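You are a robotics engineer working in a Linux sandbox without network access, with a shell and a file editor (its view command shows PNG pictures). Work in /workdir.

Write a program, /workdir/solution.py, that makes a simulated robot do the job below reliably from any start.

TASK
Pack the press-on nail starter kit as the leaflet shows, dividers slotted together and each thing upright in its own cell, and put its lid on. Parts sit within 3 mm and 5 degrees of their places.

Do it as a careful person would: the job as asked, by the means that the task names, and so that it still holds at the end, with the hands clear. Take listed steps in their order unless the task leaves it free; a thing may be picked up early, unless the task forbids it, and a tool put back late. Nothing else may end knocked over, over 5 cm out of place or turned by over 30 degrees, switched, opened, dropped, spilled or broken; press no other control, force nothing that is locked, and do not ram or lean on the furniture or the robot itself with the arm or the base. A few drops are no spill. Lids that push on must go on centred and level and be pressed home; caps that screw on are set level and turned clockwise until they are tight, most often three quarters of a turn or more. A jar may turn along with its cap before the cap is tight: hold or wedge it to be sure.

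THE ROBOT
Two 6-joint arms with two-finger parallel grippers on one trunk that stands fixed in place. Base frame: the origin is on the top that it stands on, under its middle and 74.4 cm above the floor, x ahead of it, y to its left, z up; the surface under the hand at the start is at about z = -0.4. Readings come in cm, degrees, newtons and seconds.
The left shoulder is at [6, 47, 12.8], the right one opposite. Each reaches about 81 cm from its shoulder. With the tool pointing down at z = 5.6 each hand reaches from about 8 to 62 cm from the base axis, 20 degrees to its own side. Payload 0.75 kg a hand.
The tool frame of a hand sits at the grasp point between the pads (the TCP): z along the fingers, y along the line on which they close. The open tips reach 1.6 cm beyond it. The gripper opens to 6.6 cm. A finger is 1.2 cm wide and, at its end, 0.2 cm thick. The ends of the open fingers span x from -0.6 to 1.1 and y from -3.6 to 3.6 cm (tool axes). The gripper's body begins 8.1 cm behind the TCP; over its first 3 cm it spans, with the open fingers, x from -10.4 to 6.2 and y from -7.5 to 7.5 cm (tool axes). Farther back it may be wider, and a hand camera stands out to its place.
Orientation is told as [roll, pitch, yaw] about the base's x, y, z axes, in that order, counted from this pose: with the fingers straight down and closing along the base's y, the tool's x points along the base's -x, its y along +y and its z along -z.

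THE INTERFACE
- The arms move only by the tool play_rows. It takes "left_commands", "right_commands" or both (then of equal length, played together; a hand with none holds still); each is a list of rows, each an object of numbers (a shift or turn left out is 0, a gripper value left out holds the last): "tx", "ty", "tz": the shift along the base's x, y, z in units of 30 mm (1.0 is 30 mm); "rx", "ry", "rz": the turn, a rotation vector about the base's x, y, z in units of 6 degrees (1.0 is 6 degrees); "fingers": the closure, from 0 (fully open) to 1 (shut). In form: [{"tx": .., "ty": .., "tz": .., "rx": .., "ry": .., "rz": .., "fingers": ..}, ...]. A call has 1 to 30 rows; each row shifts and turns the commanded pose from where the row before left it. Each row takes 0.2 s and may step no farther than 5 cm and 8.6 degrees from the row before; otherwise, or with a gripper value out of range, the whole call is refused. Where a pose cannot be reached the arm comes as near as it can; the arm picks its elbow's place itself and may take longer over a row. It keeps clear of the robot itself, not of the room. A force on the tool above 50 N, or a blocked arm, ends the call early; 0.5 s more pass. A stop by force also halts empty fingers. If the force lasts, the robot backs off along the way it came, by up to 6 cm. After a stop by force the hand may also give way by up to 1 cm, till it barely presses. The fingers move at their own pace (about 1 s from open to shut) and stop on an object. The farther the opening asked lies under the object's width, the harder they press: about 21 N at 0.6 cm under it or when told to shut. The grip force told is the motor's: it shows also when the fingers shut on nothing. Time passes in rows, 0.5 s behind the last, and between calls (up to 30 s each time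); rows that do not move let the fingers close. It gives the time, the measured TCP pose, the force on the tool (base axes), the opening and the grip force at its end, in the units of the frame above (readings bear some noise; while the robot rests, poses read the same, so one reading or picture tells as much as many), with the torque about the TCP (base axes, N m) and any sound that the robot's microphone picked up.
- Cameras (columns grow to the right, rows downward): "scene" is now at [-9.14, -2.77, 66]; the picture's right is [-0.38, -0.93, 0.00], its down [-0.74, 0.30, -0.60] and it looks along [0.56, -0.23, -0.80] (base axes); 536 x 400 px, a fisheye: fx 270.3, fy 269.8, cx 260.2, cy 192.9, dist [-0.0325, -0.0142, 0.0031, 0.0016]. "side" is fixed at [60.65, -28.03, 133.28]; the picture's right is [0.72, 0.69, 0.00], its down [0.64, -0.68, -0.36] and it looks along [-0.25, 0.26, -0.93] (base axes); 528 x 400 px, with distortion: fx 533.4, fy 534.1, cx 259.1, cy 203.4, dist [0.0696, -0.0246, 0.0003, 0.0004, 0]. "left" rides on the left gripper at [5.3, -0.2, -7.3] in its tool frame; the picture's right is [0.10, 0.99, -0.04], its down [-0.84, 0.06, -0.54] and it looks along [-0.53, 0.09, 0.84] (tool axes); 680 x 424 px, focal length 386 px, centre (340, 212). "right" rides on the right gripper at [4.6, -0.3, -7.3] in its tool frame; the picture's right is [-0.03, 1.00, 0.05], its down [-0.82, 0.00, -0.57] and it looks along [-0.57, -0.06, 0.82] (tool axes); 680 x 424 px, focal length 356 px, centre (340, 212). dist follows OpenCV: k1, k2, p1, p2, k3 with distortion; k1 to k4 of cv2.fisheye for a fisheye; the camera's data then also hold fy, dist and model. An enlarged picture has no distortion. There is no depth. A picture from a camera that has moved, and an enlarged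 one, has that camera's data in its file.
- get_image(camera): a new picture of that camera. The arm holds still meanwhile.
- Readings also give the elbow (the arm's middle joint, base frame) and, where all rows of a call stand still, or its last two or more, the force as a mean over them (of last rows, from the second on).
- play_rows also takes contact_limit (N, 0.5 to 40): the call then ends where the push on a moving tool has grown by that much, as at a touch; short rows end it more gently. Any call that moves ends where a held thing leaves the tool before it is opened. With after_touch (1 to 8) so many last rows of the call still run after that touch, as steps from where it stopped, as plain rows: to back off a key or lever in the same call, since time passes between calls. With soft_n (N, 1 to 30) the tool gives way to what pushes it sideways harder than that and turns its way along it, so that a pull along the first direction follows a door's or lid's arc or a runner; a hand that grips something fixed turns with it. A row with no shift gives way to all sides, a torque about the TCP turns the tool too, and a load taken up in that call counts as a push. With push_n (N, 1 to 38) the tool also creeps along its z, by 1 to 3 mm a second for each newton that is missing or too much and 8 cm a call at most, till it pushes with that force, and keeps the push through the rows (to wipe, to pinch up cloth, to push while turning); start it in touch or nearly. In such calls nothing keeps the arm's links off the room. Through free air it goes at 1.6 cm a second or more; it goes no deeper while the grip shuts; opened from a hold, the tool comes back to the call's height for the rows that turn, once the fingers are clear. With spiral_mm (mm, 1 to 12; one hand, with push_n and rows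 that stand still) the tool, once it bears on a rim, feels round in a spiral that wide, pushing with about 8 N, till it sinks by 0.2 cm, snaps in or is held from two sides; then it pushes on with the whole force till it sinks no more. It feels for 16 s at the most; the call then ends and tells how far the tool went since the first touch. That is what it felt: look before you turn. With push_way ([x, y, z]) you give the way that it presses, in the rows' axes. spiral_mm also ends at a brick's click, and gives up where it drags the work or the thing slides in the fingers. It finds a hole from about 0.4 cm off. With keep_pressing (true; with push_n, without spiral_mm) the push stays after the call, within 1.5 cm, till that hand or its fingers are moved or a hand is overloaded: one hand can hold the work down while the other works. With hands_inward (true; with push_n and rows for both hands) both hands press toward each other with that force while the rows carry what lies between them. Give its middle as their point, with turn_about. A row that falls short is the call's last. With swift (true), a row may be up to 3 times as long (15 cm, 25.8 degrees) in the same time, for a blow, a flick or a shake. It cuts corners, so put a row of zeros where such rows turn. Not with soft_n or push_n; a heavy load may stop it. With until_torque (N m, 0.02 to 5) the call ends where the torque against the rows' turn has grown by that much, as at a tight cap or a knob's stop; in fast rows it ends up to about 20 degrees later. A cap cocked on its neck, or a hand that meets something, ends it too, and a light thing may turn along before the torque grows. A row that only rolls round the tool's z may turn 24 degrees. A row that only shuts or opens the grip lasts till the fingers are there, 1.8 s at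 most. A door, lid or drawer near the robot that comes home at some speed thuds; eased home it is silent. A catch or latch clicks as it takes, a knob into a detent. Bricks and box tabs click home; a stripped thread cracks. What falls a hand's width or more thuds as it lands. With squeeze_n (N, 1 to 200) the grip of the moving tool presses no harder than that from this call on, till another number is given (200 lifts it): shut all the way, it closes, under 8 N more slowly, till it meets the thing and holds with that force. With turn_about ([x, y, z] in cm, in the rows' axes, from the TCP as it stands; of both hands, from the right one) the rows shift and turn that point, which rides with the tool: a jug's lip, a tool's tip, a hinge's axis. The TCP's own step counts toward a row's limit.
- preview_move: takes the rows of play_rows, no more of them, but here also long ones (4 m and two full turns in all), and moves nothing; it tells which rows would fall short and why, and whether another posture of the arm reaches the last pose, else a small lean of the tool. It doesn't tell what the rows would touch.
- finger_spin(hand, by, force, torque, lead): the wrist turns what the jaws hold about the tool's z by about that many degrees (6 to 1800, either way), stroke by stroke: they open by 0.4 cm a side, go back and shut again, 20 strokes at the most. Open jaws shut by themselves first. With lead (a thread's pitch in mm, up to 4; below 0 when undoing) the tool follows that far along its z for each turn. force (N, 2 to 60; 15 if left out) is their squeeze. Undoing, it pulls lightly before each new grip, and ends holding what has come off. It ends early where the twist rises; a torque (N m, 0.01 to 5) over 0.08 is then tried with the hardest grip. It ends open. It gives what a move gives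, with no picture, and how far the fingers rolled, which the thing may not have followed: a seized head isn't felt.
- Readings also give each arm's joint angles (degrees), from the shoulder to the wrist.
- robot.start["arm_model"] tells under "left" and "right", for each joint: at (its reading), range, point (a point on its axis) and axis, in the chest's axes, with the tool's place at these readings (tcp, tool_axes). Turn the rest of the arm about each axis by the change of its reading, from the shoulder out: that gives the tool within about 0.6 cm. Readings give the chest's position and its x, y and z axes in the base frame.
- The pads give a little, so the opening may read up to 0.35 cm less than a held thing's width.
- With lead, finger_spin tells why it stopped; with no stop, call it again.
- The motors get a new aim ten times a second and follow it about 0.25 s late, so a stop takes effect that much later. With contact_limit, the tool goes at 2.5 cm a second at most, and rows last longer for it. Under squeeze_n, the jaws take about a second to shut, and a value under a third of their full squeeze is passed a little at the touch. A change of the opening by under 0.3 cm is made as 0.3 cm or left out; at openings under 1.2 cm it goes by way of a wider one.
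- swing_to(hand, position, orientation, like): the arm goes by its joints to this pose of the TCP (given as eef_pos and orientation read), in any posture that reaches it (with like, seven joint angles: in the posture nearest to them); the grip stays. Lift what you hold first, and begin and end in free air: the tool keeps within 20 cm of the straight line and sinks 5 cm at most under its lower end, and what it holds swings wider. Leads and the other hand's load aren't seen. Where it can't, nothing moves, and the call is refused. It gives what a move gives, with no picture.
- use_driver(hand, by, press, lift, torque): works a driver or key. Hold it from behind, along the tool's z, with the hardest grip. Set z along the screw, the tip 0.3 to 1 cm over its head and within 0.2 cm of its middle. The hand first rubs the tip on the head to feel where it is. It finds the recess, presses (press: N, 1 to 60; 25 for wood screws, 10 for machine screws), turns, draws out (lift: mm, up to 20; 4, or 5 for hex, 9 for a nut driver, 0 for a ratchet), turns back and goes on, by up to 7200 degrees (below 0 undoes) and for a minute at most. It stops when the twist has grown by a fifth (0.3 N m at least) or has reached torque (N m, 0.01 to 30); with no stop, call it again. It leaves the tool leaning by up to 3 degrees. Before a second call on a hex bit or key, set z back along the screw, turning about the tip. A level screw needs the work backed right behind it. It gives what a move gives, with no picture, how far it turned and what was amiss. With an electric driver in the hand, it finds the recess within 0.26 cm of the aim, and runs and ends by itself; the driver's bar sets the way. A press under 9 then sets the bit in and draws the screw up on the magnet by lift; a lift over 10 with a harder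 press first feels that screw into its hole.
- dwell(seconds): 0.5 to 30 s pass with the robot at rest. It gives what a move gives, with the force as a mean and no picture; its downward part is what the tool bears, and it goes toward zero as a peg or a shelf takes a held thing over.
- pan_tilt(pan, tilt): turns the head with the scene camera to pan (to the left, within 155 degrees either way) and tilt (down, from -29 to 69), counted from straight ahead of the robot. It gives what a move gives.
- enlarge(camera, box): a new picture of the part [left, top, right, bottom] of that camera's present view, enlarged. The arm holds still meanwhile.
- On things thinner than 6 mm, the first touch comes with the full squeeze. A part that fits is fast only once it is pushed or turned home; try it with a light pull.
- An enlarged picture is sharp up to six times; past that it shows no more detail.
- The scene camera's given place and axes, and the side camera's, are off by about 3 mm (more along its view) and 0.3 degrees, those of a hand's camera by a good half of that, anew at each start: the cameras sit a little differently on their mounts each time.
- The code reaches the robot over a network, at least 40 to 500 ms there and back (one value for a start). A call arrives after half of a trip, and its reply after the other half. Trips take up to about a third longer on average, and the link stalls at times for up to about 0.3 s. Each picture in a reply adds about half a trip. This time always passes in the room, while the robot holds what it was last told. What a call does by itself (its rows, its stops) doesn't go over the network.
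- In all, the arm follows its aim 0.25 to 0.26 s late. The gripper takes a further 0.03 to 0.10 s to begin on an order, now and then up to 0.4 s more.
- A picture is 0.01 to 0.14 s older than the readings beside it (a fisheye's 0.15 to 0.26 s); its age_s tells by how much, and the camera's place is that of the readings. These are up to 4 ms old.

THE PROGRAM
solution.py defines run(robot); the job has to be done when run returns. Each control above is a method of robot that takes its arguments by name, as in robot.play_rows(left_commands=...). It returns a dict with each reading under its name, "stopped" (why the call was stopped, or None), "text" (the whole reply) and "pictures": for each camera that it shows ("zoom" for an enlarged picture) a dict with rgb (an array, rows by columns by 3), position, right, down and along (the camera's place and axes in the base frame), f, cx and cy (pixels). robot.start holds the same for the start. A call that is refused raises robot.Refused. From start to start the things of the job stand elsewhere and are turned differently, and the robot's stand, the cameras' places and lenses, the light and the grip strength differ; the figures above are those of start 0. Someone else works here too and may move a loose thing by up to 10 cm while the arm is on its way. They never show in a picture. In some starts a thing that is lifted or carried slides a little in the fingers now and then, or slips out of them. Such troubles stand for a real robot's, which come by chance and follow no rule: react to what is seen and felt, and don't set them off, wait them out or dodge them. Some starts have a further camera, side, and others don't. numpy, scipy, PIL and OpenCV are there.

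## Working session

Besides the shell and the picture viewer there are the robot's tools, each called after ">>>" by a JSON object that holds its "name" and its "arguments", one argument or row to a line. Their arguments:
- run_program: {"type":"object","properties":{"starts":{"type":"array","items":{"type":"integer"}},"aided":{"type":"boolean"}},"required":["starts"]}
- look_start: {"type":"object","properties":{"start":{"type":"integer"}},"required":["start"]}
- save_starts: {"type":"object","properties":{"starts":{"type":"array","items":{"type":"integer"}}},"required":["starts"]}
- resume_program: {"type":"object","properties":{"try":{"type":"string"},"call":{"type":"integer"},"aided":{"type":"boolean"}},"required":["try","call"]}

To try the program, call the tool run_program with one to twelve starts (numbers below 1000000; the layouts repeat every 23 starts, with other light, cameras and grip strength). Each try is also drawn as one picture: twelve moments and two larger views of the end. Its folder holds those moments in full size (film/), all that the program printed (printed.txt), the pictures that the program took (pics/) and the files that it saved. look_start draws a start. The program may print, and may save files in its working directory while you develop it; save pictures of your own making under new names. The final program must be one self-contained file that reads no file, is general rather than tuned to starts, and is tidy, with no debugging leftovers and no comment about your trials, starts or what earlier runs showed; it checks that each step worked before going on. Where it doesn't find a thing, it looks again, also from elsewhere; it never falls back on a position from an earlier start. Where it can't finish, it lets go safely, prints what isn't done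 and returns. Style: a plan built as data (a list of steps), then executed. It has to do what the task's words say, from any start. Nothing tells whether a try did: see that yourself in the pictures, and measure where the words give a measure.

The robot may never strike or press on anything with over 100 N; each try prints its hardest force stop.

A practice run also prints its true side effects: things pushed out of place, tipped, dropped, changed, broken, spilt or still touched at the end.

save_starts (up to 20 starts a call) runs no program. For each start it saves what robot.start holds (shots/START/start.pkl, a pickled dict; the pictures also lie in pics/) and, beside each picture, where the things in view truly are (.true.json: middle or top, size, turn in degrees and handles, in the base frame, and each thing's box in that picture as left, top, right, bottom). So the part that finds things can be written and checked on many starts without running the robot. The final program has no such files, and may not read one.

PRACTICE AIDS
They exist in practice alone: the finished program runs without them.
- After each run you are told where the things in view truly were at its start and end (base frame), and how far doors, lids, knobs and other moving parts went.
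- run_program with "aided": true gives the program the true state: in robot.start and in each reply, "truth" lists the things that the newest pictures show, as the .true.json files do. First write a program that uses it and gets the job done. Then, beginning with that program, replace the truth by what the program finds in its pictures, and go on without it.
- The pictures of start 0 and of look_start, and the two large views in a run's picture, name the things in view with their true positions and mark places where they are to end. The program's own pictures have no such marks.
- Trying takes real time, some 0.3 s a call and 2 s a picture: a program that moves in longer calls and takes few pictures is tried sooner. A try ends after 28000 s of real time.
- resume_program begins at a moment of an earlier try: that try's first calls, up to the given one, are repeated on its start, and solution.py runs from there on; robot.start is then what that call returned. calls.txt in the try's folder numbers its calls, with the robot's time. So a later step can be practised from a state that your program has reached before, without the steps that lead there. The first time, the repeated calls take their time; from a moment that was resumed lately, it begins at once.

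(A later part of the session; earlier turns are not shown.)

```bash
cd /workdir && cat src/10_geometry.py src/20_shapes.py
```

```text
"""Packs the press-on nail starter kit.

Every part has a shape model whose edges are fitted to the pictures of the head
and hand cameras. The same fits calibrate the arms, whose readings are off by
millimetres and degrees. Lengths are in cm, angles in radians, poses are 4x4.
"""
import contextlib
import copy
import itertools
from collections import namedtuple
from operator import itemgetter

import cv2
import numpy as np
from scipy import ndimage
from scipy.linalg import block_diag
from scipy.optimize import linear_sum_assignment
from scipy.spatial import ConvexHull
from scipy.spatial.transform import Rotation

DEG = np.pi / 180
UP = np.array([0.0, 0.0, 1.0])
FIRST = itemgetter(0)


# ---------------------------------------------------------------- geometry

def twist(d):
    """The pose given by a shift d[:3] and a rotation vector d[3:]."""
    pose = np.eye(4)
    pose[:3, :3] = cv2.Rodrigues(np.array(d[3:6], float))[0]
    pose[:3, 3] = d[:3]
    return pose


def untwist(pose):
    return np.r_[pose[:3, 3], Rotation.from_matrix(pose[:3, :3]).as_rotvec()]


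def at(x=0.0, y=0.0, z=0.0, yaw=0.0):
    return twist([x, y, z, 0, 0, yaw])


def inverse(pose):
    out = np.eye(4)
    out[:3, :3] = pose[:3, :3].T
    out[:3, 3] = -pose[:3, :3].T @ pose[:3, 3]
    return out


def apply(pose, points):
    return np.asarray(points, float) @ pose[:3, :3].T + pose[:3, 3]


def yaw_of(pose):
    return np.arctan2(pose[1, 0], pose[0, 0])


def wrap(angle, period=2 * np.pi):
    return (angle + period / 2) % period - period / 2


def norm(v):
    return np.sqrt(np.sum(np.square(v), axis=-1))


def unit(v):
    return v / np.maximum(norm(v), 1e-9)[..., None]


class Shape:
    """A union of convex solids, each given as (corner points, material)."""

    def __init__(self, solids, scale=1.0):
        self.solids = [np.array(points, float) * scale for points, _ in solids]
        self.materials = [material for _, material in solids]
        self.points = np.vstack(self.solids)
        planes, edges, first = [], [], 0
        for k, points in enumerate(self.solids):
            hull = ConvexHull(points)
            faces, face = np.unique(hull.equations.round(4) + 0.0, axis=0, return_inverse=True)
            planes.append(faces)
            for i, simplex in enumerate(hull.simplices):
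                for corner, j in enumerate(hull.neighbors[i]):
                    if i < j and face[i] != face[j]:
                        edges.append((first + np.delete(simplex, corner), faces[face[[i, j]], :3], k))
            first += len(points)
        most = max(map(len, planes))
        self.planes = np.array([np.vstack([p] + [p[:1]] * (most - len(p))) for p in planes])
        self.ends, self.normals, self.owner = (np.array(column) for column in zip(*edges))
        self.low, self.high = self.points.min(0), self.points.max(0)
        self.middle = (self.low + self.high) / 2
        self.radius = norm(self.points - self.middle).max()

    def cast(self, origin, rays):
        """Distance, solid and surface normal of each ray's first hit."""
        slope = np.einsum("nk,spk->nsp", rays, self.planes[..., :3], optimize=True) + 1e-12
        reach = -(self.planes[..., :3] @ origin + self.planes[..., 3]) / slope
        entries = np.where(slope < 0, reach, -np.inf)
        enter, leave = entries.max(2), np.where(slope > 0, reach, np.inf).min(2)
        enter = np.where((enter < leave) & (enter > 0), enter, np.inf)
        rows, solid = np.arange(len(rays)), enter.argmin(1)
        return enter[rows, solid], solid, self.planes[solid, entries[rows, solid].argmax(1), :3]

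    def distance(self, points):
        """How far each point lies outside the shape, at the least."""
        beyond = np.einsum("nk,spk->nsp", points, self.planes[..., :3], optimize=True)
        return (beyond + self.planes[..., 3]).max(2).min(1)


class Body:
    """A frame, with or without a shape, that may ride on a parent."""

    # How much brighter than usual its upright faces are.
    lit = 0.0

    def __init__(self, pose, shape=None, parent=None, name=""):
        self.pose, self.shape, self.parent, self.name = pose, shape, parent, name

    def world(self):
        return self.parent.world() @ self.pose if self.parent else self.pose

    def place(self, world):
        self.pose = inverse(self.parent.world()) @ world if self.parent else world

    def attach(self, parent):
        world, self.parent = self.world(), parent
        self.place(world)

    def rides_on(self, other):
        return self is other or (self.parent is not None and self.parent.rides_on(other))

    def middle(self):
        return apply(self.world(), self.shape.middle)

    def points(self):
        return apply(self.world(), self.shape.points)

    def foot(self):
        return self.points()[:, 2].min()

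    def seen_from(self, eye):
        """The shape that shows to an eye at this point of the body's frame."""
        return self.shape


# ---------------------------------------------------------------- the kit

# The kit's sizes are nominal; all are multiplied by one scale that is measured on the box.
COLOURS = {
    "pink": (224, 163, 178), "rib": (205, 185, 177), "cream": (228, 225, 214), "plum": (130, 80, 112),
    "rose": (238, 195, 207), "ribbon": (155, 84, 122), "red": (200, 62, 66), "yellow": (222, 190, 62),
    "orange": (232, 122, 66), "green": (70, 136, 76), "black": (54, 52, 51), "blue": (66, 98, 178),
    "teal": (58, 154, 154), "purple": (122, 70, 152), "paper": (235, 235, 230), "print": (178, 135, 140),
    "card": (230, 224, 209), "wine": (125, 78, 104), "coral": (215, 72, 76), "azure": (72, 108, 196),
    "finger": (40, 38, 38),
}
FLOOR, RIM, PITCH, TRAY = 0.4, 6.6, 4.6, 0.6
SIDES = (1, -1)


def block(x, y, z, material=None):
    return list(itertools.product(x, y, z)), material


def walls(x, y, inner_x, inner_y, z, material):
    return ([block((-x, x), (s * inner_y, s * y), z, material) for s in SIDES]
            + [block((s * inner_x, s * x), (-inner_y, inner_y), z, material) for s in SIDES])


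def prism(outline, y, material):
    return [(x, side, z) for x, z in outline for side in y], material


def turned(outline, material):
    return [(r * np.cos(a), r * np.sin(a), z) for r, z in outline for a in np.arange(20) * np.pi / 10], material


def box_solids():
    solids = walls(9.5, 4.9, 9.1, 4.5, (0, 6.58), "pink") + [block((-9.1, 9.1), (-4.5, 4.5), (0, FLOOR), "pink")]
    rib = [(0.185, FLOOR), (0.585, FLOOR), (0.585, 3.58), (0.37, 3.58), (0.185, 3.0)]
    for s, t in itertools.product(SIDES, SIDES):
        solids += [prism([(k * PITCH + s * a, z) for a, z in rib], (t * 4.1, t * 4.5), "rib") for k in (-1, 0, 1)]
        solids.append(([(t * x, s * a, z) for a, z in rib for x in (8.7, 9.1)], "rib"))
    return solids


def long_divider_solids():
    def flank(slot, s):
        return [(slot + s * 0.19, 1.55), (slot + s * 0.19, 2.86), (slot + s * 0.32, 3.18)]
    outlines = [flank(0, s) + flank(s * PITCH, -s) for s in SIDES]
    outlines += [flank(s * PITCH, s) + [(s * 9.02, 1.55), (s * 9.02, 3.18)] for s in SIDES]
    outlines.append(itertools.product((-9.02, 9.02), (0, 1.55)))
    return [prism(outline, (-0.125, 0.125), "wine") for outline in outlines]


def short_divider_solids():
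    return ([block((-4.42, 4.42), (-0.125, 0.125), (1.62, 3.17), "card")]
            + [block((s * 0.19, s * 4.42), (-0.125, 0.125), (0, 1.62), "card") for s in SIDES])


def tier_solids():
    return (walls(9.5, 4.9, 9.1, 4.5, (0.45, 3.05), "cream") + walls(9.1, 4.5, 8.4, 2.76, (0.8, 1.44), "plum")
            + [block((-9.0, 9.0), (-4.4, 4.4), (0, 0.8), "cream"),
               block((-0.7, 0.7), (-4.5, 4.5), (0.8, 3.05), "plum")])


def lid_solids():
    wing = [(0.78, 0.6), (3.1, 1.41), (3.5, 1.1)]
    return (walls(9.9, 5.3, 9.56, 4.96, (0, 1.7), "rose")
            + [block((-9.9, 9.9), (-5.3, 5.3), (1.7, 2.1), "rose"),
               block((-9.9, 9.9), (-0.9, 0.9), (2.1, 2.12), "ribbon"),
               block((-0.9, 0.9), (-5.3, 5.3), (2.1, 2.12), "ribbon"),
               block((-0.78, 0.78), (-0.91, 0.91), (2.1, 3.82), "ribbon")]
            + [([(s * x, t * y, z) for x, y in wing for t in SIDES for z in (2.1, 3.2)], "ribbon") for s in SIDES])


def on_leaflet(spots, lift=0.0):
    """Points on the leaning leaflet, from places on its sheet of 1000 by 750."""
    flat = [((u - 500) * 0.0406, -lift, (750 - v) * 0.0387) for u, v in spots]
    return apply(twist([0, 0, 0, -29.5 * DEG, 0, 0]), flat)


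def leaflet_solids():
    sheet = list(itertools.product((0, 1000), (0, 750)))
    box = np.array([(68, 133), (238, 174), (234, 215), (214, 286), (44, 246), (44, 208)])
    drawings = [box + panel for panel in ((0, 0), (240, 0), (480, 0), (720, 0), (0, 219))]
    drawings += [[(177, 535), (372, 578), (368, 630), (342, 724), (152, 678), (147, 634)],
                 list(itertools.product((588, 893), (553, 725)))]
    return ([(np.vstack([on_leaflet(sheet), on_leaflet(sheet, -0.1)]), "paper")]
            + [(np.vstack([on_leaflet(d), on_leaflet(d, 0.01)]), "print") for d in drawings])


# spot: a frame between the pads, with y across them and z toward the wrist; depth: how far the tips reach past it.
Grip = namedtuple("Grip", "spot width depth", defaults=[0.6])
EDGE_GRIP = Grip(twist([2.4, 0, 1.585, 90 * DEG, 0, 0]), 3.17, 0.22)
# turns: how often the part looks the same in a full turn; 0 if it is round. Spare grips are for when it has tumbled.
Kind = namedtuple("Kind", "solids turns grips spare_grips", defaults=[[]])


def bottle(colour, body, cap):
    solids = [turned([(body, 0), (body, 2.67), (0.75, 3.27)], colour), turned([(cap, 3.27), (cap, 5.44)], colour)]
    return Kind(solids, 0, [Grip(at(z=4.7), 2 * cap)], [Grip(at(z=z), 2 * body) for z in (0.7, 1.8)])


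def case(colour):
    solids = walls(3.7, 2.6, 3.2, 2.1, (0, 1.87), colour)
    solids += [block((-3.2, 3.2), (-2.1, 2.1), *layer) for layer in (((0, 0.3), colour), ((0.3, 1.46), "cream"))]
    nail = [(0.65, 1), (1, 0.65), (0.92, -0.15), (0.52, -0.66), (0.05, -1)]
    for (x, size), y in itertools.product(zip(np.arange(-2, 3) * 1.25, (1, 0.83, 0.87, 0.83, 0.71)), (-1.04, 1.04)):
        outline = [(x + s * u * 0.62 * size, y + v * size) for u, v in nail for s in SIDES]
        solids.append(([(*spot, z) for spot in outline for z in (1.46, 1.55)], colour))
    return Kind(solids, 1, [Grip(at(z=1.6), 5.2)], [Grip(at(2.2 * side, 0, 0.6), 5.2) for side in SIDES])


SHORT_DIVIDER = Kind(short_divider_solids(), 2, [Grip(at(x, 0, 2.3), 0.24) for x in (-2.2, -1.6, 1.6, 2.2)], [EDGE_GRIP])
KINDS = {
    "leaflet": Kind(leaflet_solids(), 1, []),
    "box": Kind(box_solids(), 2, []),
    "lid": Kind(lid_solids(), 2, [Grip(at(z=3.1), 1.82)], [Grip(at(0, 5.13, 0.6), 0.35)]),
    "upper tier": Kind(tier_solids(), 2, [Grip(at(z=2.2, yaw=90 * DEG), 1.4)]),
    "red case": case("coral"),
    "blue case": case("azure"),
    "long divider": Kind(long_divider_solids(), 2, [Grip(at(x, 0, 2), 0.24) for x in (-3, -1.6, 1.6, 3)], [EDGE_GRIP]),
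    "buffer block": Kind([block((-1.38, 1.38), (-1.38, 1.38), (0, 5.43), "orange")], 4,
                         [Grip(at(z=4.5), 2.8)], [Grip(at(z=z), 2.8) for z in (1.2, 2.7)]),
    "glue": bottle("red", 1.45, 0.68),
    "oil": bottle("yellow", 1.52, 0.78),
    "lotion": bottle("green", 1.65, 0.87),
    "base coat": bottle("black", 1.54, 0.72),
    "top coat": bottle("blue", 1.54, 0.72),
    "remover": bottle("teal", 1.64, 0.77),
    "glitter": bottle("purple", 1.42, 0.88),
    "short divider 1": SHORT_DIVIDER,
    "short divider 2": SHORT_DIVIDER,
    "short divider 3": SHORT_DIVIDER,
}


class Part(Body):
    """A thing of the kit. Its origin is in the middle of its foot, x along its length."""

    def __init__(self, name, scale):
        super().__init__(np.eye(4), name=name)
        self.kind = KINDS[name]
        self.resize(scale)

    def resize(self, scale):
        self.scale = scale
        self.shape = self.top = Shape(self.kind.solids, scale)
        if not self.kind.turns:
            self.top = Shape([(np.maximum(points, (-9, -9, 2.6)), colour) for points, colour in self.kind.solids], scale)

    def tilt(self):
        return np.arccos(np.clip(self.world()[2, 2], -1, 1))

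    def tumbled(self):
        return self.tilt() > 4 * DEG

    def has_yaw(self):
        return bool(self.kind.turns) or self.tumbled()

    def seen_from(self, eye):
        """From above, a bottle shows only its shoulder and cap: its side mirrors what is around it."""
        return self.top if unit(eye)[2] > np.cos(27 * DEG) else self.shape
```

```bash
cd /workdir && cat src/30_vision.py
```

```text
# ---------------------------------------------------------------- edge fitting

# From log RGB to (brightness, red against green, yellow against blue). Differences
# of these do not depend on a camera's exposure or colour cast.
TONE = np.array([[0.3, 0.3, 0.3], [0.71, -0.71, 0.0], [0.41, 0.41, -0.82]], np.float32)
SIDE_SHADE = 0.35
# The change of tone for each cm of depth inside the box, once its dividers are in.
BOX_SHADE = (-0.1, 0.01, 0.008)
PIXEL_NOISE = 1.5
MAP_CORNER, MAP_SIZE, MAP_CELL = np.array([0.0, -52.0]), np.array([74.0, 104.0]), 0.5


def tone(rgb):
    return np.log(np.asarray(rgb, np.float32) + 12) @ TONE.T


class View(Body):
    """A pinhole picture together with the frame of its camera."""

    def __init__(self, picture):
        pose = at(*picture["position"])
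        axes = np.array([picture["right"], picture["down"], picture["along"]]).T
        pose[:3, :3] = Rotation.from_matrix(axes).as_matrix()
        super().__init__(pose)
        self.f, self.centre = picture["f"], np.array([picture["cx"], picture["cy"]]) - 0.5
        self.rgb = cv2.GaussianBlur(picture["rgb"].astype(np.float32), (0, 0), 0.7)
        self.size = np.array(self.rgb.shape[1::-1])
        self.clear = np.ones(self.rgb.shape[:2], np.float32)

    def project(self, points):
        local = apply(inverse(self.world()), points)
        return local[..., :2] / np.maximum(local[..., 2:], 0.2) * self.f + self.centre

    def rays(self, pixels):
        flat = (pixels - self.centre) / self.f
        return unit(np.concatenate([flat, np.ones_like(flat[..., :1])], -1)) @ self.world()[:3, :3].T

    def on_plane(self, pixels, z):
        eye, rays = self.world()[:3, 3], self.rays(pixels)
        return eye + rays * (z - eye[2]) / np.minimum(rays[..., 2:], -0.05)

    def hide(self, points, margin):
        """Marks what lies behind the hull of these points as not to be used."""
        hull = cv2.convexHull(np.clip(self.project(points), -2e4, 2e4).astype(np.int32))
        cv2.fillConvexPoly(self.clear, hull, 0)
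        cv2.polylines(self.clear, [hull], True, 0, 2 * int(margin) + 1)


def lookup(image, pixels):
    """Bilinear samples of an image at an array of pixels; 0 outside it."""
    flat = pixels.reshape(-1, 2).astype(np.float32)
    grid = np.resize(flat, (len(flat) // 1000 + 1, 1000, 2))
    values = cv2.remap(image, grid, None, cv2.INTER_LINEAR)
    return values.reshape(-1, *image.shape[2:])[:len(flat)].reshape(*pixels.shape[:-1], *image.shape[2:])


Edges = namedtuple("Edges", "body local along step")


def edge_points(view, body, spacing):
    """Evenly spread points on the outlines and sharp creases of a body's solids."""
    eye = apply(inverse(body.world()), view.world()[:3, 3])
    shape = body.seen_from(eye)
    a, b = shape.points[shape.ends[:, 0]], shape.points[shape.ends[:, 1]]
    facing = (np.einsum("efk,ek->ef", shape.normals, eye - a) > 0).sum(1)
    sharp = (shape.normals[:, 0] * shape.normals[:, 1]).sum(1) < 0.45
    length = norm(b - a) * ((facing == 1) | ((facing == 2) & sharp))
    length *= norm(np.cross(unit(b - a), unit(eye - a)))
    total = np.cumsum(length)
    gap = spacing * norm(eye - shape.middle) / view.f
    marks = np.arange(gap / 2, total[-1], gap)
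    edge = np.searchsorted(total, marks)
    share = ((total[edge] - marks) / length[edge])[:, None]
    return b[edge] + (a - b)[edge] * share, unit(b - a)[edge]


def across(view, points, along):
    """Pixels of points on edges, and the edges' normals in the picture."""
    pixels = view.project(points)
    tangent = unit(view.project(points + 0.01 * along) - pixels)
    return pixels, tangent[:, ::-1] * [1, -1]


def agreement(seen, step):
    """0 to 1: how well a seen step of tone matches the expected one, whose brightness is a bit uncertain."""
    light = np.clip(seen[..., 0], step[..., 0] - 0.08, step[..., 0] + 0.08)
    size, wanted = norm(seen), np.sqrt(light ** 2 + step[..., 1] ** 2 + step[..., 2] ** 2)
    along = seen[..., 0] * light + seen[..., 1] * step[..., 1] + seen[..., 2] * step[..., 2]
    return (np.maximum(along, 0) / (wanted + 1e-6)) ** 2 / (size ** 2 + (0.03 + 0.2 * wanted) ** 2)


class Scene:
    """What stands on the table, and the tones in which each material shows on top and at the side."""

    def __init__(self):
        self.bodies = []
        self.table = -0.5
        self.tones = {material: tone(rgb) - [[0, 0, 0], [SIDE_SHADE, 0, 0]] for material, rgb in COLOURS.items()}
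        self.ground = None

    def ground_tone(self, points):
        cells = np.clip((points[:, :2] - MAP_CORNER) / MAP_CELL, 0, np.array(self.ground.shape[1::-1]) - 1)
        return lookup(self.ground, cells)

    def render(self, view, pixels, bodies):
        """Distance and expected tone at these pixels."""
        eye, rays = view.world()[:3, 3], view.rays(pixels)
        depth = np.full(len(rays), np.inf)
        tones = self.ground_tone(view.on_plane(pixels, self.table))
        for body in bodies:
            near = np.flatnonzero(norm(np.cross(rays, body.middle() - eye)) < body.shape.radius)
            if len(near):
                pose = body.world()
                origin = apply(inverse(pose), eye)
                reach, solid, normal = body.seen_from(origin).cast(origin, rays[near] @ pose[:3, :3])
                hit = reach < depth[near]
                top, side = np.stack([self.tones[m] for m in body.shape.materials], 1)[:, solid[hit]]
                side[:, 0] += body.lit
                level = np.maximum(normal[hit] @ pose[2, :3], 0)[:, None]
                depth[near[hit]], tones[near[hit]] = reach[hit], side + (top - side) * level
        for box in {body for body in self.bodies + bodies if body.name == "box"}:
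            x, y, z = apply(inverse(box.world()), eye + rays * np.minimum(depth, 200)[:, None]).T / box.scale
            inside = (abs(x) < 9.3) & (abs(y) < 4.7) & (0 < z) & (z < RIM)
            tones += np.outer((RIM - z) * inside, BOX_SHADE) * min(0.2 + 0.16 * len(self.load(box)), 1)
        return depth, tones

    def edges(self, view, body, spacing=5.0):
        """The body's edge points that show in a view, with the step of tone across each."""
        local, along = edge_points(view, body, spacing)
        pose = body.world()
        points = apply(pose, local)
        pixels, normal = across(view, points, along @ pose[:3, :3].T)
        keep = np.flatnonzero(lookup(view.clear, pixels) > 0.99)
        sides = np.vstack([pixels[keep] - 1.3 * normal[keep], pixels[keep] + 1.3 * normal[keep]])
        bodies = self.bodies + [body] * (body not in self.bodies)
        depth, tones = self.render(view, sides, bodies)
        beyond = depth.reshape(2, -1) - norm(points[keep] - view.world()[:3, 3])
        step = tones[len(keep):] - tones[:len(keep)]
        shows = (np.abs(beyond).min(0) < 0.5) & (beyond.min(0) > -0.8) & (norm(step) > 0.1)
        keep = keep[shows]
        return Edges(body, local[keep], along[keep], step[shows])

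    def load(self, body):
        """The body and all that rides on it."""
        return [body] + [other for other in self.bodies if other is not body and other.rides_on(body)]

    def others(self, body):
        return [other for other in self.bodies if not other.rides_on(body)]

    def bulk(self, body):
        """The body and those of its load that are about as large."""
        return [other for other in self.load(body) if other.shape.radius > 0.9 * body.shape.radius]

    def all_edges(self, view, body, spacing):
        """The edges of a body's bulk, in the body's frame."""
        columns = []
        for other in self.bulk(body):
            edges, pose = self.edges(view, other, spacing), inverse(body.world()) @ other.world()
            columns.append((apply(pose, edges.local), edges.along @ pose[:3, :3].T, edges.step))
        return Edges(body, *map(np.vstack, zip(*columns)))


def placed(view, edges):
    pose = edges.body.world()
    points = apply(pose, edges.local)
    return (points, *across(view, points, edges.along @ pose[:3, :3].T))


def match(view, edges, reach):
    """For each edge point: the best pixel within reach along its normal, the normal, a score."""
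    _, pixels, normal = placed(view, edges)
    offsets = np.arange(-int(reach) - 3, int(reach) + 4)
    line = pixels[:, None] + normal[:, None] * offsets[:, None]
    aside = (normal[:, ::-1] * [1.5, -1.5])[:, None]
    rgb = (lookup(view.rgb, line - aside) + lookup(view.rgb, line) + lookup(view.rgb, line + aside)) / 3
    clear = np.minimum(lookup(view.clear, line - aside), lookup(view.clear, line + aside)) > 0.99
    tones = tone(rgb)
    change = rgb[:, 2:] - rgb[:, :-2]
    slope = norm(change - 0.5 * change.mean(2, keepdims=True))
    left, mid, right = slope[:, :-2], slope[:, 1:-1], slope[:, 2:]
    score = agreement(tones[:, 4:] - tones[:, :-4], edges.step[:, None])
    score *= (mid >= left) & (mid > right) & clear[:, 4:] & clear[:, :-4]
    place = offsets[2:-2] + np.clip(0.5 * (right - left) / np.maximum(2 * mid - left - right, 1e-6), -1, 1)
    best = np.arange(len(pixels)), (score * np.exp(-(place / (reach + 0.5)) ** 2)).argmax(1)
    return pixels + normal * place[best][:, None], normal, score[best]


def support(view, edges, within=1.5):
    """0 to 1 for each edge point: how clearly the picture shows it where it is expected."""
    if not len(edges.local):
        return np.zeros(0)
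    found, _, score = match(view, edges, within)
    return score * (norm(found - placed(view, edges)[1]) < within)


def clarity(scene, views, bodies):
    """The mean support of these bodies' edges in these views; middling if none is in sight."""
    return np.mean(np.hstack([0.4] * 5 + [support(view, scene.edges(view, body), 2) for view in views for body in bodies]))


def spread(body, shift, height, tilt, yaw):
    """A covariance in the body's own axes, from spreads that are told in the room's."""
    axes = block_diag(*[body.world()[:3, :3]] * 2)
    return axes.T @ np.diag(np.maximum([shift, shift, height, tilt, tilt, yaw], 1e-4) ** 2) @ axes


def fit(scene, sights, free, reaches=(8, 5, 3, 2), priors=None):
    """Moves the free bodies until the models' edges lie on those in the pictures.

    sights lists (view, body) pairs; free gives for each body the covariance of its pose about
    its prior, along and about its own axes. Returns the covariances after the fit.
    """
    priors = {body: body.pose for body in free} | (priors or {})
    normal_matrix = stiffness = np.linalg.inv(block_diag(*free.values()))
    for turn, reach in enumerate(reaches):
        if turn % 2 == 0:
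            seen = [(view, scene.edges(view, body)) for view, body in sights]
        matches = [(view, edges, *match(view, edges, reach)) for view, edges in seen if len(edges.local)]
        for width in (0.7 * reach, 0.5 * reach, 0.35 * reach):
            normal_matrix = stiffness.copy()
            pull = stiffness @ np.concatenate([untwist(inverse(body.pose) @ priors[body]) for body in free])
            for view, edges, found, normal, score in matches:
                points, pixels, _ = placed(view, edges)
                camera = view.world()
                inward = -((pixels - view.centre) * normal).sum(1, keepdims=True)
                gradient = np.hstack([view.f * normal, inward]) @ camera[:3, :3].T
                gradient /= ((points - camera[:3, 3]) @ camera[:3, 2])[:, None]
                columns = []
                for body in free:
                    sign, pose = edges.body.rides_on(body) - view.rides_on(body), body.world()
                    columns += [sign * gradient @ pose[:3, :3],
                                sign * np.cross(points - pose[:3, 3], gradient) @ pose[:3, :3]]
                jacobian = np.hstack(columns)
                miss = ((found - pixels) * normal).sum(1)
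                weight = score / (1 + (miss / width) ** 2) ** 2 / PIXEL_NOISE ** 2
                normal_matrix += jacobian.T @ (jacobian * weight[:, None])
                pull += jacobian.T @ (weight * miss)
            for body, step in zip(free, np.linalg.solve(normal_matrix, pull).reshape(-1, 6)):
                body.pose = body.pose @ twist(step)
    covariance = np.linalg.inv(normal_matrix)
    return {body: covariance[6 * k:6 * k + 6, 6 * k:6 * k + 6] for k, body in enumerate(free)}


def slopes(view, blur):
    """The change of tone to the right and downward at each pixel, scaled to a step's height."""
    tones = cv2.GaussianBlur(tone(view.rgb), (0, 0), blur)
    clear = cv2.erode(view.clear, np.ones((2 * int(blur) + 3,) * 2, np.uint8), borderValue=0)
    down, right = np.gradient(tones, axis=(0, 1))
    return np.stack([right, down], 2) * (2.8 * blur * clear)[..., None, None]


def edge_scores(slope_map, pixels, normal, step):
    """Mean agreement of edge points with a picture, for each of several sets of pixels."""
    spots = np.rint(pixels).astype(int)
    height, width = slope_map.shape[:2]
    there = slope_map[np.clip(spots[..., 1], 0, height - 1), np.clip(spots[..., 0], 0, width - 1)]
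    normal = normal.astype(np.float32)
    return agreement(there[:, :, 0] * normal[:, :1] + there[:, :, 1] * normal[:, 1:], step).mean(1)


def square_grid(reach, pitch):
    line = pitch * np.arange(-int(reach / pitch), int(reach / pitch) + 1)
    return np.stack(np.meshgrid(line, line), -1).reshape(-1, 2)


def swivel(scene, view, bodies, angle):
    """Turns a hand camera's tool, by up to an angle, to where the bodies' edges agree best."""
    slope_map = slopes(view, 2.5)
    seen = [scene.edges(view, body, 12) for body in bodies]
    _, pixels, normal = (np.vstack(column) for column in zip(*[placed(view, edges) for edges in seen]))
    step = np.vstack([edges.step for edges in seen])
    shifts = square_grid(angle * view.f, 4)
    best = (0, np.zeros(3))
    for roll in np.unique(square_grid(angle, 1.5 * DEG)) if len(step) else []:
        spin = at(yaw=roll)[:2, :2]
        rolled = (pixels - view.centre) @ spin.T + view.centre
        scores = edge_scores(slope_map, rolled + shifts[:, None], normal @ spin.T, step)
        if scores.max() > best[0]:
            right, down = shifts[scores.argmax()] / view.f
            best = (scores.max(), [0.9 * down, -0.9 * right, -roll])
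    view.parent.pose = view.world() @ twist([0, 0, 0, *best[1]]) @ inverse(view.pose)
```

```bash
cd /workdir && cat src/35_survey.py src/37_hunt.py
```

```text
# ---------------------------------------------------------------- finding things

# The least presence at which a part counts as found.
PRESENT = 0.17
# The plates and turrets of the arms, and the foot and post of the head camera.
STANDS = Shape([block((-18, 17), (s * 35.5, s * 58), (-0.5, 0.5)) for s in SIDES]
               + [block((-2, 14), (s * 39, s * 55), (0, 16)) for s in SIDES]
               + [block((-5, 5), (-5, 5), (-0.5, 2)), prism([(-3, 0), (3, 0), (-5, 50), (-10, 50)], (-3, 3), None)])


class Head:
    """The head camera. It stays still, so all its pictures share one frame and one colour balance."""

    def __init__(self, robot, pan, tilt):
        self.robot = robot
        robot.pan_tilt(pan=pan, tilt=tilt)
        self.lens = robot.get_image(camera="scene")["pictures"]["scene"]
        self.reference = None

    def enlarged(self, points):
        lens = self.lens
        local = (np.asarray(points) - lens["position"]) @ np.array([lens["right"], lens["down"], lens["along"]]).T
        matrix = np.array([[lens["f"], 0, lens["cx"]], [0, lens["fy"], lens["cy"]], [0, 0, 1]])
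        pixels = cv2.fisheye.distortPoints((local[:, :2] / local[:, 2:])[None], matrix, np.array(lens["dist"]))[0]
        size = np.array(lens["rgb"].shape[1::-1])
        half = np.clip(np.ptp(pixels, axis=0).max() / 2 + 4, 32, size.min() / 2)
        middle = np.clip((pixels.min(0) + pixels.max(0)) / 2, half, size - half)
        box = [int(edge) for edge in np.r_[middle - half, middle + half]]
        return self.robot.enlarge(camera="scene", box=box)["pictures"]["zoom"]

    def zoom(self, points):
        """A view that shows these points as large as it can."""
        return self.balanced(View(self.enlarged(points)))

    def balanced(self, view):
        """The view, with the exposure and colour balance of the last panorama."""
        pixels = square_grid(250, 10) + view.size / 2
        there = self.reference.project(view.on_plane(pixels, 0))
        known = lookup(self.reference.clear, there) > 0.99
        if known.any():
            view.rgb *= np.median((lookup(self.reference.rgb, there) / (lookup(view.rgb, pixels) + 0.1))[known], 0)
        return view

    def panorama(self):
        """One sharp view of the whole work area, balanced so that the leaflet's paper is white."""
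        tiles = [block((2, 72), (-46, 46), (0, 26))[0]]
        tiles += [block(x, y, (0, 4))[0] for x in ((6, 37), (35, 76)) for y in ((-44, -15), (-16, 15), (14, 44))]
        view = stitch([self.enlarged(tile) for tile in tiles])
        (left, top), (right, bottom) = np.maximum(view.project([(58, 20, 26), (48, -25, 6)]), 0).astype(int)
        rgb = view.rgb[top:bottom, left:right].reshape(-1, 3)
        view.rgb *= COLOURS["paper"] / np.median(rgb[rgb.sum(1) >= np.percentile(rgb.sum(1), 70)], 0)
        self.reference = copy.deepcopy(view)
        for solid in STANDS.solids:
            view.hide(solid, 2)
        return view


def stitch(pictures, f=800):
    """Joins enlarged pictures into one; the first must cover the others."""
    canvas = {**pictures[0], "f": f, "cx": 0.5, "cy": 0.5}
    corners = View(canvas).project([(2, -47, 0), (2, 47, 0), (72, 0, 28)])
    origin, size = corners.min(0), np.ptp(corners, axis=0).astype(int)
    layers = []
    for picture in pictures:
        ratio, rgb = f / picture["f"], picture["rgb"].astype(np.float32)
        warp = np.c_[np.eye(2) * ratio, -origin - ratio * (np.array([picture["cx"], picture["cy"]]) - 0.5)]
        layers.append((cv2.warpAffine(rgb, warp, size, borderMode=cv2.BORDER_REPLICATE),
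                       cv2.warpAffine(np.ones(rgb.shape[:2]), warp, size) > 0.99))
    whole = layers[0][0].copy()
    for rgb, covered in layers[1:]:
        whole[covered] = rgb[covered] * np.median((layers[0][0][covered] + 1) / (rgb[covered] + 1), 0)
    return View({**canvas, "rgb": whole, "cx": 0.5 - origin[0], "cy": 0.5 - origin[1]})


def likeness(seen, wanted):
    """0 to 1: how alike two tones are. Hue counts most, then saturation, then brightness."""
    saturation, hue = norm(wanted[..., 1:]), unit(wanted[..., 1:])
    miss = seen - wanted
    paler = (miss[..., 1:] * hue).sum(-1) / (0.05 + 0.28 * saturation)
    off_hue = (miss[..., 1] * hue[..., 1] - miss[..., 2] * hue[..., 0]) / (0.05 + 0.12 * saturation)
    return np.exp(-0.5 * ((miss[..., 0] / 0.35) ** 2 + paler ** 2 + off_hue ** 2))


def map_pixels(view, z, cell=MAP_CELL):
    """Where the cells of a level map at height z are in a view. Rows run along y, columns along x."""
    x, y = (np.arange(low, low + size, cell) for low, size in zip(MAP_CORNER, MAP_SIZE))
    return view.project(np.stack(np.meshgrid(x, y, [z]), -1)[:, :, 0])


def uncovered(view, bodies, margin=1):
    """The view's clear pixels that none of the bodies covers."""
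    other = copy.copy(view)
    other.clear = view.clear.copy()
    for body in bodies:
        other.hide(body.points(), margin)
    return other.clear


def map_ground(scene, view):
    """Notes the tone of the table and trays, as the background of the things on them."""
    pixels = np.clip(map_pixels(view, scene.table), 0, view.size - 1)
    rgb = np.clip(lookup(view.rgb, pixels), 0, 255).astype(np.uint8)
    covered = lookup(uncovered(view, scene.bodies, 4), pixels) < 0.99
    scene.ground = tone(cv2.medianBlur(cv2.inpaint(rgb, covered.astype(np.uint8), 3, cv2.INPAINT_NS), 13))


def shown_pixels(scene, view, body):
    """Sample pixels where a view should show a body with its load, their expected tones, and the share not hidden."""
    corners = view.project(np.vstack([other.points() for other in scene.load(body)]))
    pixels = corners.min(0) + (square_grid(0.5, 0.03) + 0.5) * np.ptp(corners, axis=0)
    own, tones = scene.render(view, pixels, scene.load(body))
    shown = (own < scene.render(view, pixels, scene.others(body))[0]) & (lookup(view.clear, pixels) > 0.99)
    return pixels[shown], tones[shown], shown.sum() / max(np.isfinite(own).sum(), 1)


def learn_tones(scene, view, body):
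    """Notes how the body's materials look in today's light."""
    pixels, expected, _ = shown_pixels(scene, view, body)
    pose = body.world()
    _, solid, normal = body.shape.cast(apply(inverse(pose), view.world()[:3, 3]), view.rays(pixels) @ pose[:3, :3])
    seen, materials = tone(lookup(view.rgb, pixels)), np.array(body.shape.materials)[solid]
    for material, face in itertools.product(set(materials), (0, 1)):
        chosen = (materials == material) & ((normal @ pose[2, :3] < 0.5) == face)
        if chosen.sum() >= 12:
            scene.tones[material][face] += 0.7 * np.median((seen - expected)[chosen], 0)


def presence(scene, view, body):
    """0 to 1: how well a head view shows the body where it is thought to be, in outline and colour."""
    pixels, tones, _ = shown_pixels(scene, view, body)
    edges = scene.all_edges(view, body, 3)
    if len(pixels) < 5 or len(edges.local) < 10:
        return 0.0
    weight, normal = support(view, edges), placed(view, edges)[2]
    both_ways = np.linalg.det(normal.T * weight @ normal) / np.linalg.det(normal.T @ normal + np.eye(2))
    return np.sqrt(abs(both_ways) * likeness(tone(lookup(view.rgb, pixels)), tones).mean())


def ground_level(scene, view, body):
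    """The height of what a body stands on: the table, or a tray, which is paler."""
    points = body.points()[:, :2].astype(np.float32)
    middle, size, angle = cv2.minAreaRect(points)
    corners = cv2.boxPoints((middle, np.add(size, 1.2), angle))
    ring = np.linspace(corners, np.roll(corners, 1, 0), 15).reshape(-1, 2)
    pixels = view.project(np.c_[ring, np.full(len(ring), scene.table + TRAY / 2)])
    pixels = pixels[lookup(uncovered(view, scene.bodies + [body]), pixels) > 0.99]
    wood = np.median(scene.ground[44:164, 10:26].reshape(-1, 3), 0)[1:]
    on_tray = len(pixels) and np.mean(tone(lookup(view.rgb, pixels))[:, 1:] @ wood < 0.65 * wood @ wood) > 0.35
    return scene.table + TRAY * body.scale * bool(on_tray)


def patch_score(chart, cell, half, yaw):
    """How much a rectangle of these half sizes stands out at each place of a map."""
    grid = square_grid(norm(half) + 2.5, cell)
    side = round(len(grid) ** 0.5)
    ahead, aside = (np.abs(grid @ at(yaw=yaw)[:2, :2]) - half).T.reshape(2, side, side)
    inside = (ahead <= 0) & (aside <= 0)
    around = ((ahead > 0) & (ahead < 2.5) & (aside <= 0)) | ((ahead <= 0) & (aside > 0.2) & (aside < 0.5))
    return cv2.filter2D(chart, -1, (inside - 0.6 * around) / inside.sum(), borderType=cv2.BORDER_CONSTANT)


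def pattern_score(scene, view, chart, cell, z, part, pose):
    """How much each place of a map of tones at height z looks like the part does in this pose."""
    part.pose = pose
    grid = square_grid(1.3 * part.shape.radius, cell) + pose[:2, 3]
    side = round(len(grid) ** 0.5)
    depth, wanted = scene.render(view, view.project(np.c_[grid, np.full(len(grid), z)]), scene.load(part))
    weight = (np.isfinite(depth) / np.isfinite(depth).sum()).reshape(side, side)
    wanted_mean = weight.ravel() @ wanted
    wanted = cv2.GaussianBlur((wanted - wanted_mean).reshape(side, side, 3) * (weight > 0)[..., None], (0, 0), 0.7)
    wanted -= np.tensordot(weight, wanted)
    mean = cv2.filter2D(chart, -1, weight)
    variance = cv2.filter2D(norm(chart) ** 2, -1, weight) - norm(mean) ** 2
    shared = sum(cv2.filter2D(chart[..., k], -1, weight * wanted[..., k]) for k in range(3))
    return 2 * shared / (variance + np.sum(weight * norm(wanted) ** 2)) * likeness(mean, wanted_mean) ** 0.15


def nearness(places, near):
    return np.interp(norm(places - near), (16, 26, 50), (1, 0.5, 0.3)) if near is not None else 1


def guesses(scene, view, part, yaws, near=None):
    """Likely poses of a standing part, best first: by its pattern, colour or thin bright top."""
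    size, faint = part.shape.high - part.shape.low, part.kind is SHORT_DIVIDER and part.lit > -0.5
    half, tones = np.maximum(size[:2] / 2, 0.14 if faint else 0.5), tone(view.rgb)
    free = uncovered(view, scene.others(part))
    if len(set(part.shape.materials) - {"rib"}) > 1:
        cell, z, count = part.shape.radius / 18, scene.table + 0.7 * size[2], 4
        pixels = map_pixels(view, z, cell)
        chart = lookup(cv2.GaussianBlur(tones, (0, 0), 6 * cell), pixels)
        poses = [at(40, 0, scene.table, yaw) for yaw in yaws]
        scores = (pattern_score(scene, view, chart, cell, z, part, pose) * lookup(free, pixels) for pose in poses)
    else:
        marks = likeness(tones, np.average(scene.tones[part.shape.materials[0]], 0, (size[1], size[2] / 2)))
        cell, foot, count = min(half[1], 0.25), scene.table + TRAY, 4
        chart = np.mean([lookup(marks * free, map_pixels(view, foot + share * size[2], cell))
                         for share in (0.25, 0.5, 0.75)], 0, np.float32)
        if faint:
            ridge = cv2.morphologyEx(np.log(view.rgb.min(2) + 12), cv2.MORPH_TOPHAT, np.ones((7, 7)))
            chart *= np.minimum(lookup(ridge * free, map_pixels(view, foot + size[2], cell)) / 0.12, 1)
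            count = 10
        scores = (patch_score(chart, cell, half, yaw) for yaw in yaws)
    best = best_yaw = 0
    for yaw, score in zip(yaws, scores):
        best, best_yaw = np.maximum(best, score), np.where(score > best, yaw, best_yaw)
    best *= nearness(MAP_CORNER + cell * np.dstack(np.indices(best.shape)[::-1]), near)
    for _ in range(count):
        row, column = np.unravel_index(best.argmax(), best.shape)
        yaw = float(best_yaw[row, column])
        yield at(*(MAP_CORNER + cell * np.array([column, row])), scene.table + TRAY / 2, yaw)
        cv2.ellipse(best, ((float(column), float(row)), 2.4 * half / cell, yaw / DEG), 0, -1)


def fit_level(scene, view, part, shift, height, yaw, reaches=(8, 5, 3, 2)):
    """Fits a part that stays level, with its load, to one view."""
    free = {part: spread(part, shift, height, 0, yaw)}
    fit(scene, [(view, body) for body in scene.bulk(part)], free, reaches)


def settle(scene, view, part, reach, turns):
    """Brings a part from a rough place to where its edges agree best with a head view."""
    start, middle = part.world(), part.middle()
    pixels_per_cm = view.f / norm(middle - view.world()[:3, 3])
    pitch = max(reach * pixels_per_cm / 8, 1)
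    slope_map, shifts = slopes(view, 0.6 * pitch), square_grid(reach * pixels_per_cm, pitch)
    best = (0, start)
    for yaw in turns:
        part.place(at(*middle, yaw) @ at(*-middle) @ start)
        edges = scene.all_edges(view, part, 3 + part.shape.radius)
        if len(edges.local) > 5:
            _, pixels, normal = placed(view, edges)
            scores = edge_scores(slope_map, pixels + shifts[:, None], normal, edges.step)
            if scores.max() > best[0]:
                there = view.on_plane(view.project(middle) + shifts[scores.argmax()], middle[2])
                best = (scores.max(), at(*there - middle) @ part.world())
    part.place(best[1])
    fit_level(scene, view, part, 2, 0.04 * part.shape.radius, 0.2, np.linspace(2 * pitch + 1, 2, 4))


def set_height(view, part, level):
    """Slides a part along the line of sight until it rests at this level."""
    eye = view.world()[:3, 3]
    ratio = (eye[2] - level) / (eye[2] - part.foot())
    part.pose = at(*(ratio - 1) * (np.r_[part.middle()[:2], part.foot()] - eye)) @ part.pose


def find(scene, view, part):
    """Looks for a standing part all over a head view. Leaves it at the best place and returns its presence.

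    A thin part is easily mistaken for a rim, so places near its last one are preferred.
    """
    thin, turns = part.shape.high[1] < 0.5, part.kind.turns
    step = (3 if thin else 10) * DEG
    yaws = np.arange(-np.pi, 2 * np.pi / turns - np.pi, step) if turns else [0]
    trials = step * np.arange(-5, 5, 0.5) if turns == 4 else step * np.arange(-1.5, 2, 0.5)
    best, near = (0.0, 0.0, part.pose, 0.0), part.middle()[:2] if thin else None
    for part.lit in (0.0, -0.3, -0.65) if thin else (0.0,):
        for guess in guesses(scene, view, part, yaws, near):
            for shift in (0, -1.3, 1.3) if thin else (0,):
                part.pose = guess @ at(shift)
                settle(scene, view, part, (0.3 if thin else 1.2) + 0.1 * part.shape.radius, trials if turns else [0])
                shown = presence(scene, view, part)
                best = max(best, (shown * nearness(part.middle()[:2], near), shown, part.pose, part.lit), key=FIRST)
            if best[0] > 0.5:
                break
        if best[0] > 0.45:
            break
    _, shown, part.pose, part.lit = best
    return shown


def find_leaflet(scene, view, leaflet):
    leaflet.pose = next(guesses(scene, view, leaflet, np.arange(-135, -44, 5) * DEG))
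    settle(scene, view, leaflet, 6, np.arange(-10, 11, 2.5) * DEG)
    fit(scene, [(view, leaflet)], {leaflet: spread(leaflet, 4, 3, 0.5 * DEG, 0.1)}, (12, 8, 6, 4, 3, 2))
    return support(view, scene.edges(view, leaflet), 2.5).mean()


def size_up(scene, view, part):
    """Gives a part the size at which, looking the same, it stands on the table."""
    fit_level(scene, view, part, 3, 3, 0.1, (5, 3, 2, 2))
    eye = view.world()[:3, 3]
    ratio = (eye[2] - scene.table) / (eye[2] - part.pose[2, 3])
    part.pose = at(*(ratio - 1) * (part.pose[:3, 3] - eye)) @ part.pose
    part.resize(part.scale * ratio)


class Sightings:
    """What several views tell about a part that may lie anywhere, in any pose."""

    STRIDE = 3
    # The change of tone of a thing inside the box.
    BOXED = np.array([-0.35, 0.12, 0.08])

    def __init__(self, scene, part, panorama, earlier):
        self.scene, self.part, self.charts = scene, part, {}
        self.random = np.random.default_rng(0)
        faces = np.vstack([scene.tones[material] for material in sorted(set(part.shape.materials))])
        self.tones = faces if len(faces) > 2 else np.vstack([faces, faces + self.BOXED])
        seen = tone(panorama.rgb)
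        unchanged = np.clip(1.5 - norm(seen - tone(earlier.rgb)) / 0.07, 0, 1) * earlier.clear
        self.commonness = [min(0.08 + 10 * likeness(seen[::9, ::9], face).mean(), 0.5) for face in self.tones]
        self.add(panorama, unchanged)

    def add(self, view, unchanged=None):
        """Charts where a view shows the part's colours, unless known things or an earlier view explain them."""
        for solid in STANDS.solids:
            view.hide(solid, 8)
        pixels = np.stack(np.meshgrid(*[np.arange(0.0, size, self.STRIDE) for size in view.size]), -1)
        depth, expected = self.scene.render(view, pixels.reshape(-1, 2), self.scene.bodies)
        seen = tone(lookup(view.rgb, pixels))
        explained = np.max([likeness(seen, np.roll(expected.reshape(seen.shape), shift, (0, 1)))
                            for shift in square_grid(2, 2)], 0)
        own = np.stack([likeness(seen, face) for face in self.tones], -1)
        marks = np.max(own / (own + 3 * explained[..., None] + self.commonness), -1)
        marks -= 0.15 * explained + 0.25 * np.exp(-10 * own.max(-1))
        if unchanged is not None:
            marks -= (marks + 0.5) * lookup(unchanged, pixels)
        marks *= lookup(uncovered(view, [body for body in self.scene.bodies if body.name == "leaflet"]), pixels)
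        self.charts[view] = np.dstack([marks, np.minimum(depth, 200).reshape(marks.shape)]).astype(np.float32)

    def likeliest(self, near, tried):
        """The place where the views best agree on the part, rather near one point and away from those tried."""
        spans = zip([*MAP_CORNER, self.scene.table + 0.5], [*MAP_SIZE, 12])
        points = np.stack(np.meshgrid(*[np.arange(low, low + size, 0.7) for low, size in spans]), -1)
        votes = 0
        for view, chart in self.charts.items():
            marks, depth = np.moveaxis(lookup(chart, view.project(points) / self.STRIDE), -1, 0)
            votes += marks * (norm(points - view.world()[:3, 3]) < depth)
        blur = self.part.shape.radius / 3
        scores = ndimage.gaussian_filter(np.maximum(votes, 0) ** 3, (blur, blur, 1)) / (20 + norm(points - near))
        for place in tried:
            scores[norm(points - place) < 2] = 0
        return points.reshape(-1, 3)[scores.argmax()]

    def outlines(self, place, groups=8, members=48):
        """Poses near a place in which the part best covers its colours, by several random searches."""
        shape, random, count = self.part.shape, self.random, groups * members
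        samples = random.uniform(shape.low, shape.high, (6000, 3))
        samples = 0.95 * (samples[np.abs(shape.distance(samples) + 0.15) < 0.15][:220] - shape.middle)
        windows = []
        for view, chart in self.charts.items():
            cell = shape.radius / 7 * view.f / norm(place - view.world()[:3, 3])
            pixels = view.project(place) + cell * (square_grid(16, 1)[:, None] + square_grid(0.35, 0.33))
            marks, depth = lookup(chart, pixels / self.STRIDE).T
            windows += [(view, cell, marks.mean(0), np.median(depth, 0))] * bool(marks.any())

        def cover(turns, places):
            points = samples @ turns.transpose(0, 2, 1) + places[:, None]
            total = 20 * np.minimum(points[..., 2].min(1) - self.scene.table, 0)
            for view, cell, marks, depth in windows:
                cells = np.clip((view.project(points) - view.project(place)) / cell + 16.5, 0, 32).astype(int) @ [1, 33]
                shown = norm(points - view.world()[:3, 3]) < depth[cells] + 0.2
                covered = np.zeros((count, len(marks)), np.float32)
                covered[np.nonzero(shown)[0], cells[shown]] = 1
                total += covered @ marks
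            return total

        turns, places = Rotation.random(count, random).as_matrix(), np.tile(place, (count, 1))
        scores = cover(turns, places)
        for turn, size in enumerate(np.geomspace(1, 0.1, 50)):
            new_turns = Rotation.from_rotvec(random.normal(0, 0.3 * size, places.shape)).as_matrix() @ turns
            new_places = places + random.normal(0, 0.2 * shape.radius * size, places.shape)
            new_scores = cover(new_turns, new_places)
            better = new_scores > scores
            turns[better], places[better], scores[better] = new_turns[better], new_places[better], new_scores[better]
            if turn >= 12 and turn % 3 == 0:
                ranks = np.argsort(-scores.reshape(groups, members)) + members * np.arange(groups)[:, None]
                kept = np.repeat(ranks[:, :members // 2], 2)
                turns, places, scores = turns[kept], places[kept], scores[kept]
        return [at(*places[k]) @ block_diag(turns[k], 1) @ at(*-shape.middle)
                for k in members * np.argsort(-scores[::members])]

    def merit(self):
        """The part's presence in the views that show it best, less if other things explain what they show."""
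        marks = [lookup(chart, shown_pixels(self.scene, view, self.part)[0] / self.STRIDE)[:, 0]
                 for view, chart in self.charts.items()]
        shown = np.mean(sorted(presence(self.scene, view, self.part) for view in self.charts)[-3:])
        self.debug = np.mean(np.hstack([0, *marks]))
        return shown * np.clip(np.mean(np.hstack([0, *marks])) / 0.2, 0, 1)

    def pin_down(self, place, guessed):
        """Leaves the part in its best pose near a place or below a guessed pose, and returns its merit there."""
        scene, part, middle = self.scene, self.part, at(*self.part.shape.middle)
        poses = self.outlines(place)
        flips = [middle @ twist([0, 0, 0, *np.pi * axis]) @ inverse(middle) for axis in np.eye(3)]
        poses += [pose @ flip for pose in poses[:2] for flip in flips]
        poses += [at(*(poses[0] @ middle)[:2, 3], scene.table + FLOOR, yaw_of(poses[0]))]
        poses += [at(z=-fall) @ pose for pose in guessed for fall in np.arange(0, pose[2, 3] - scene.table + 1, 1.0)]
        found = []
        for part.pose in poses:
            for reaches in ((12, 8), (6, 4, 3, 2)):
                fit(scene, [(view, part) for view in self.charts], {part: spread(part, 0.4, 0.4, 0.15, 0.15)}, reaches)
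            merit, detail = self.merit(), sum(support(view, scene.edges(view, part)).sum() for view in self.charts)
            found.append((merit * detail ** 0.35 * (1 + 0.05 * part.pose[2, 2]), merit, part.pose))
        _, merit, part.pose = max(found, key=FIRST)
        if part.name == "buffer block" and part.pose[2, 2] < 0:
            part.pose = part.pose @ flips[0]
        if not part.tumbled() or not part.kind.turns:
            x, y = part.pose[:2, 0 if part.kind.turns else 2]
            lean = twist([0, 0, 0, 0, part.tilt() * part.tumbled(), 0])
            part.pose = at(*part.middle(), np.arctan2(y, x)) @ lean @ inverse(middle)
        return merit
```

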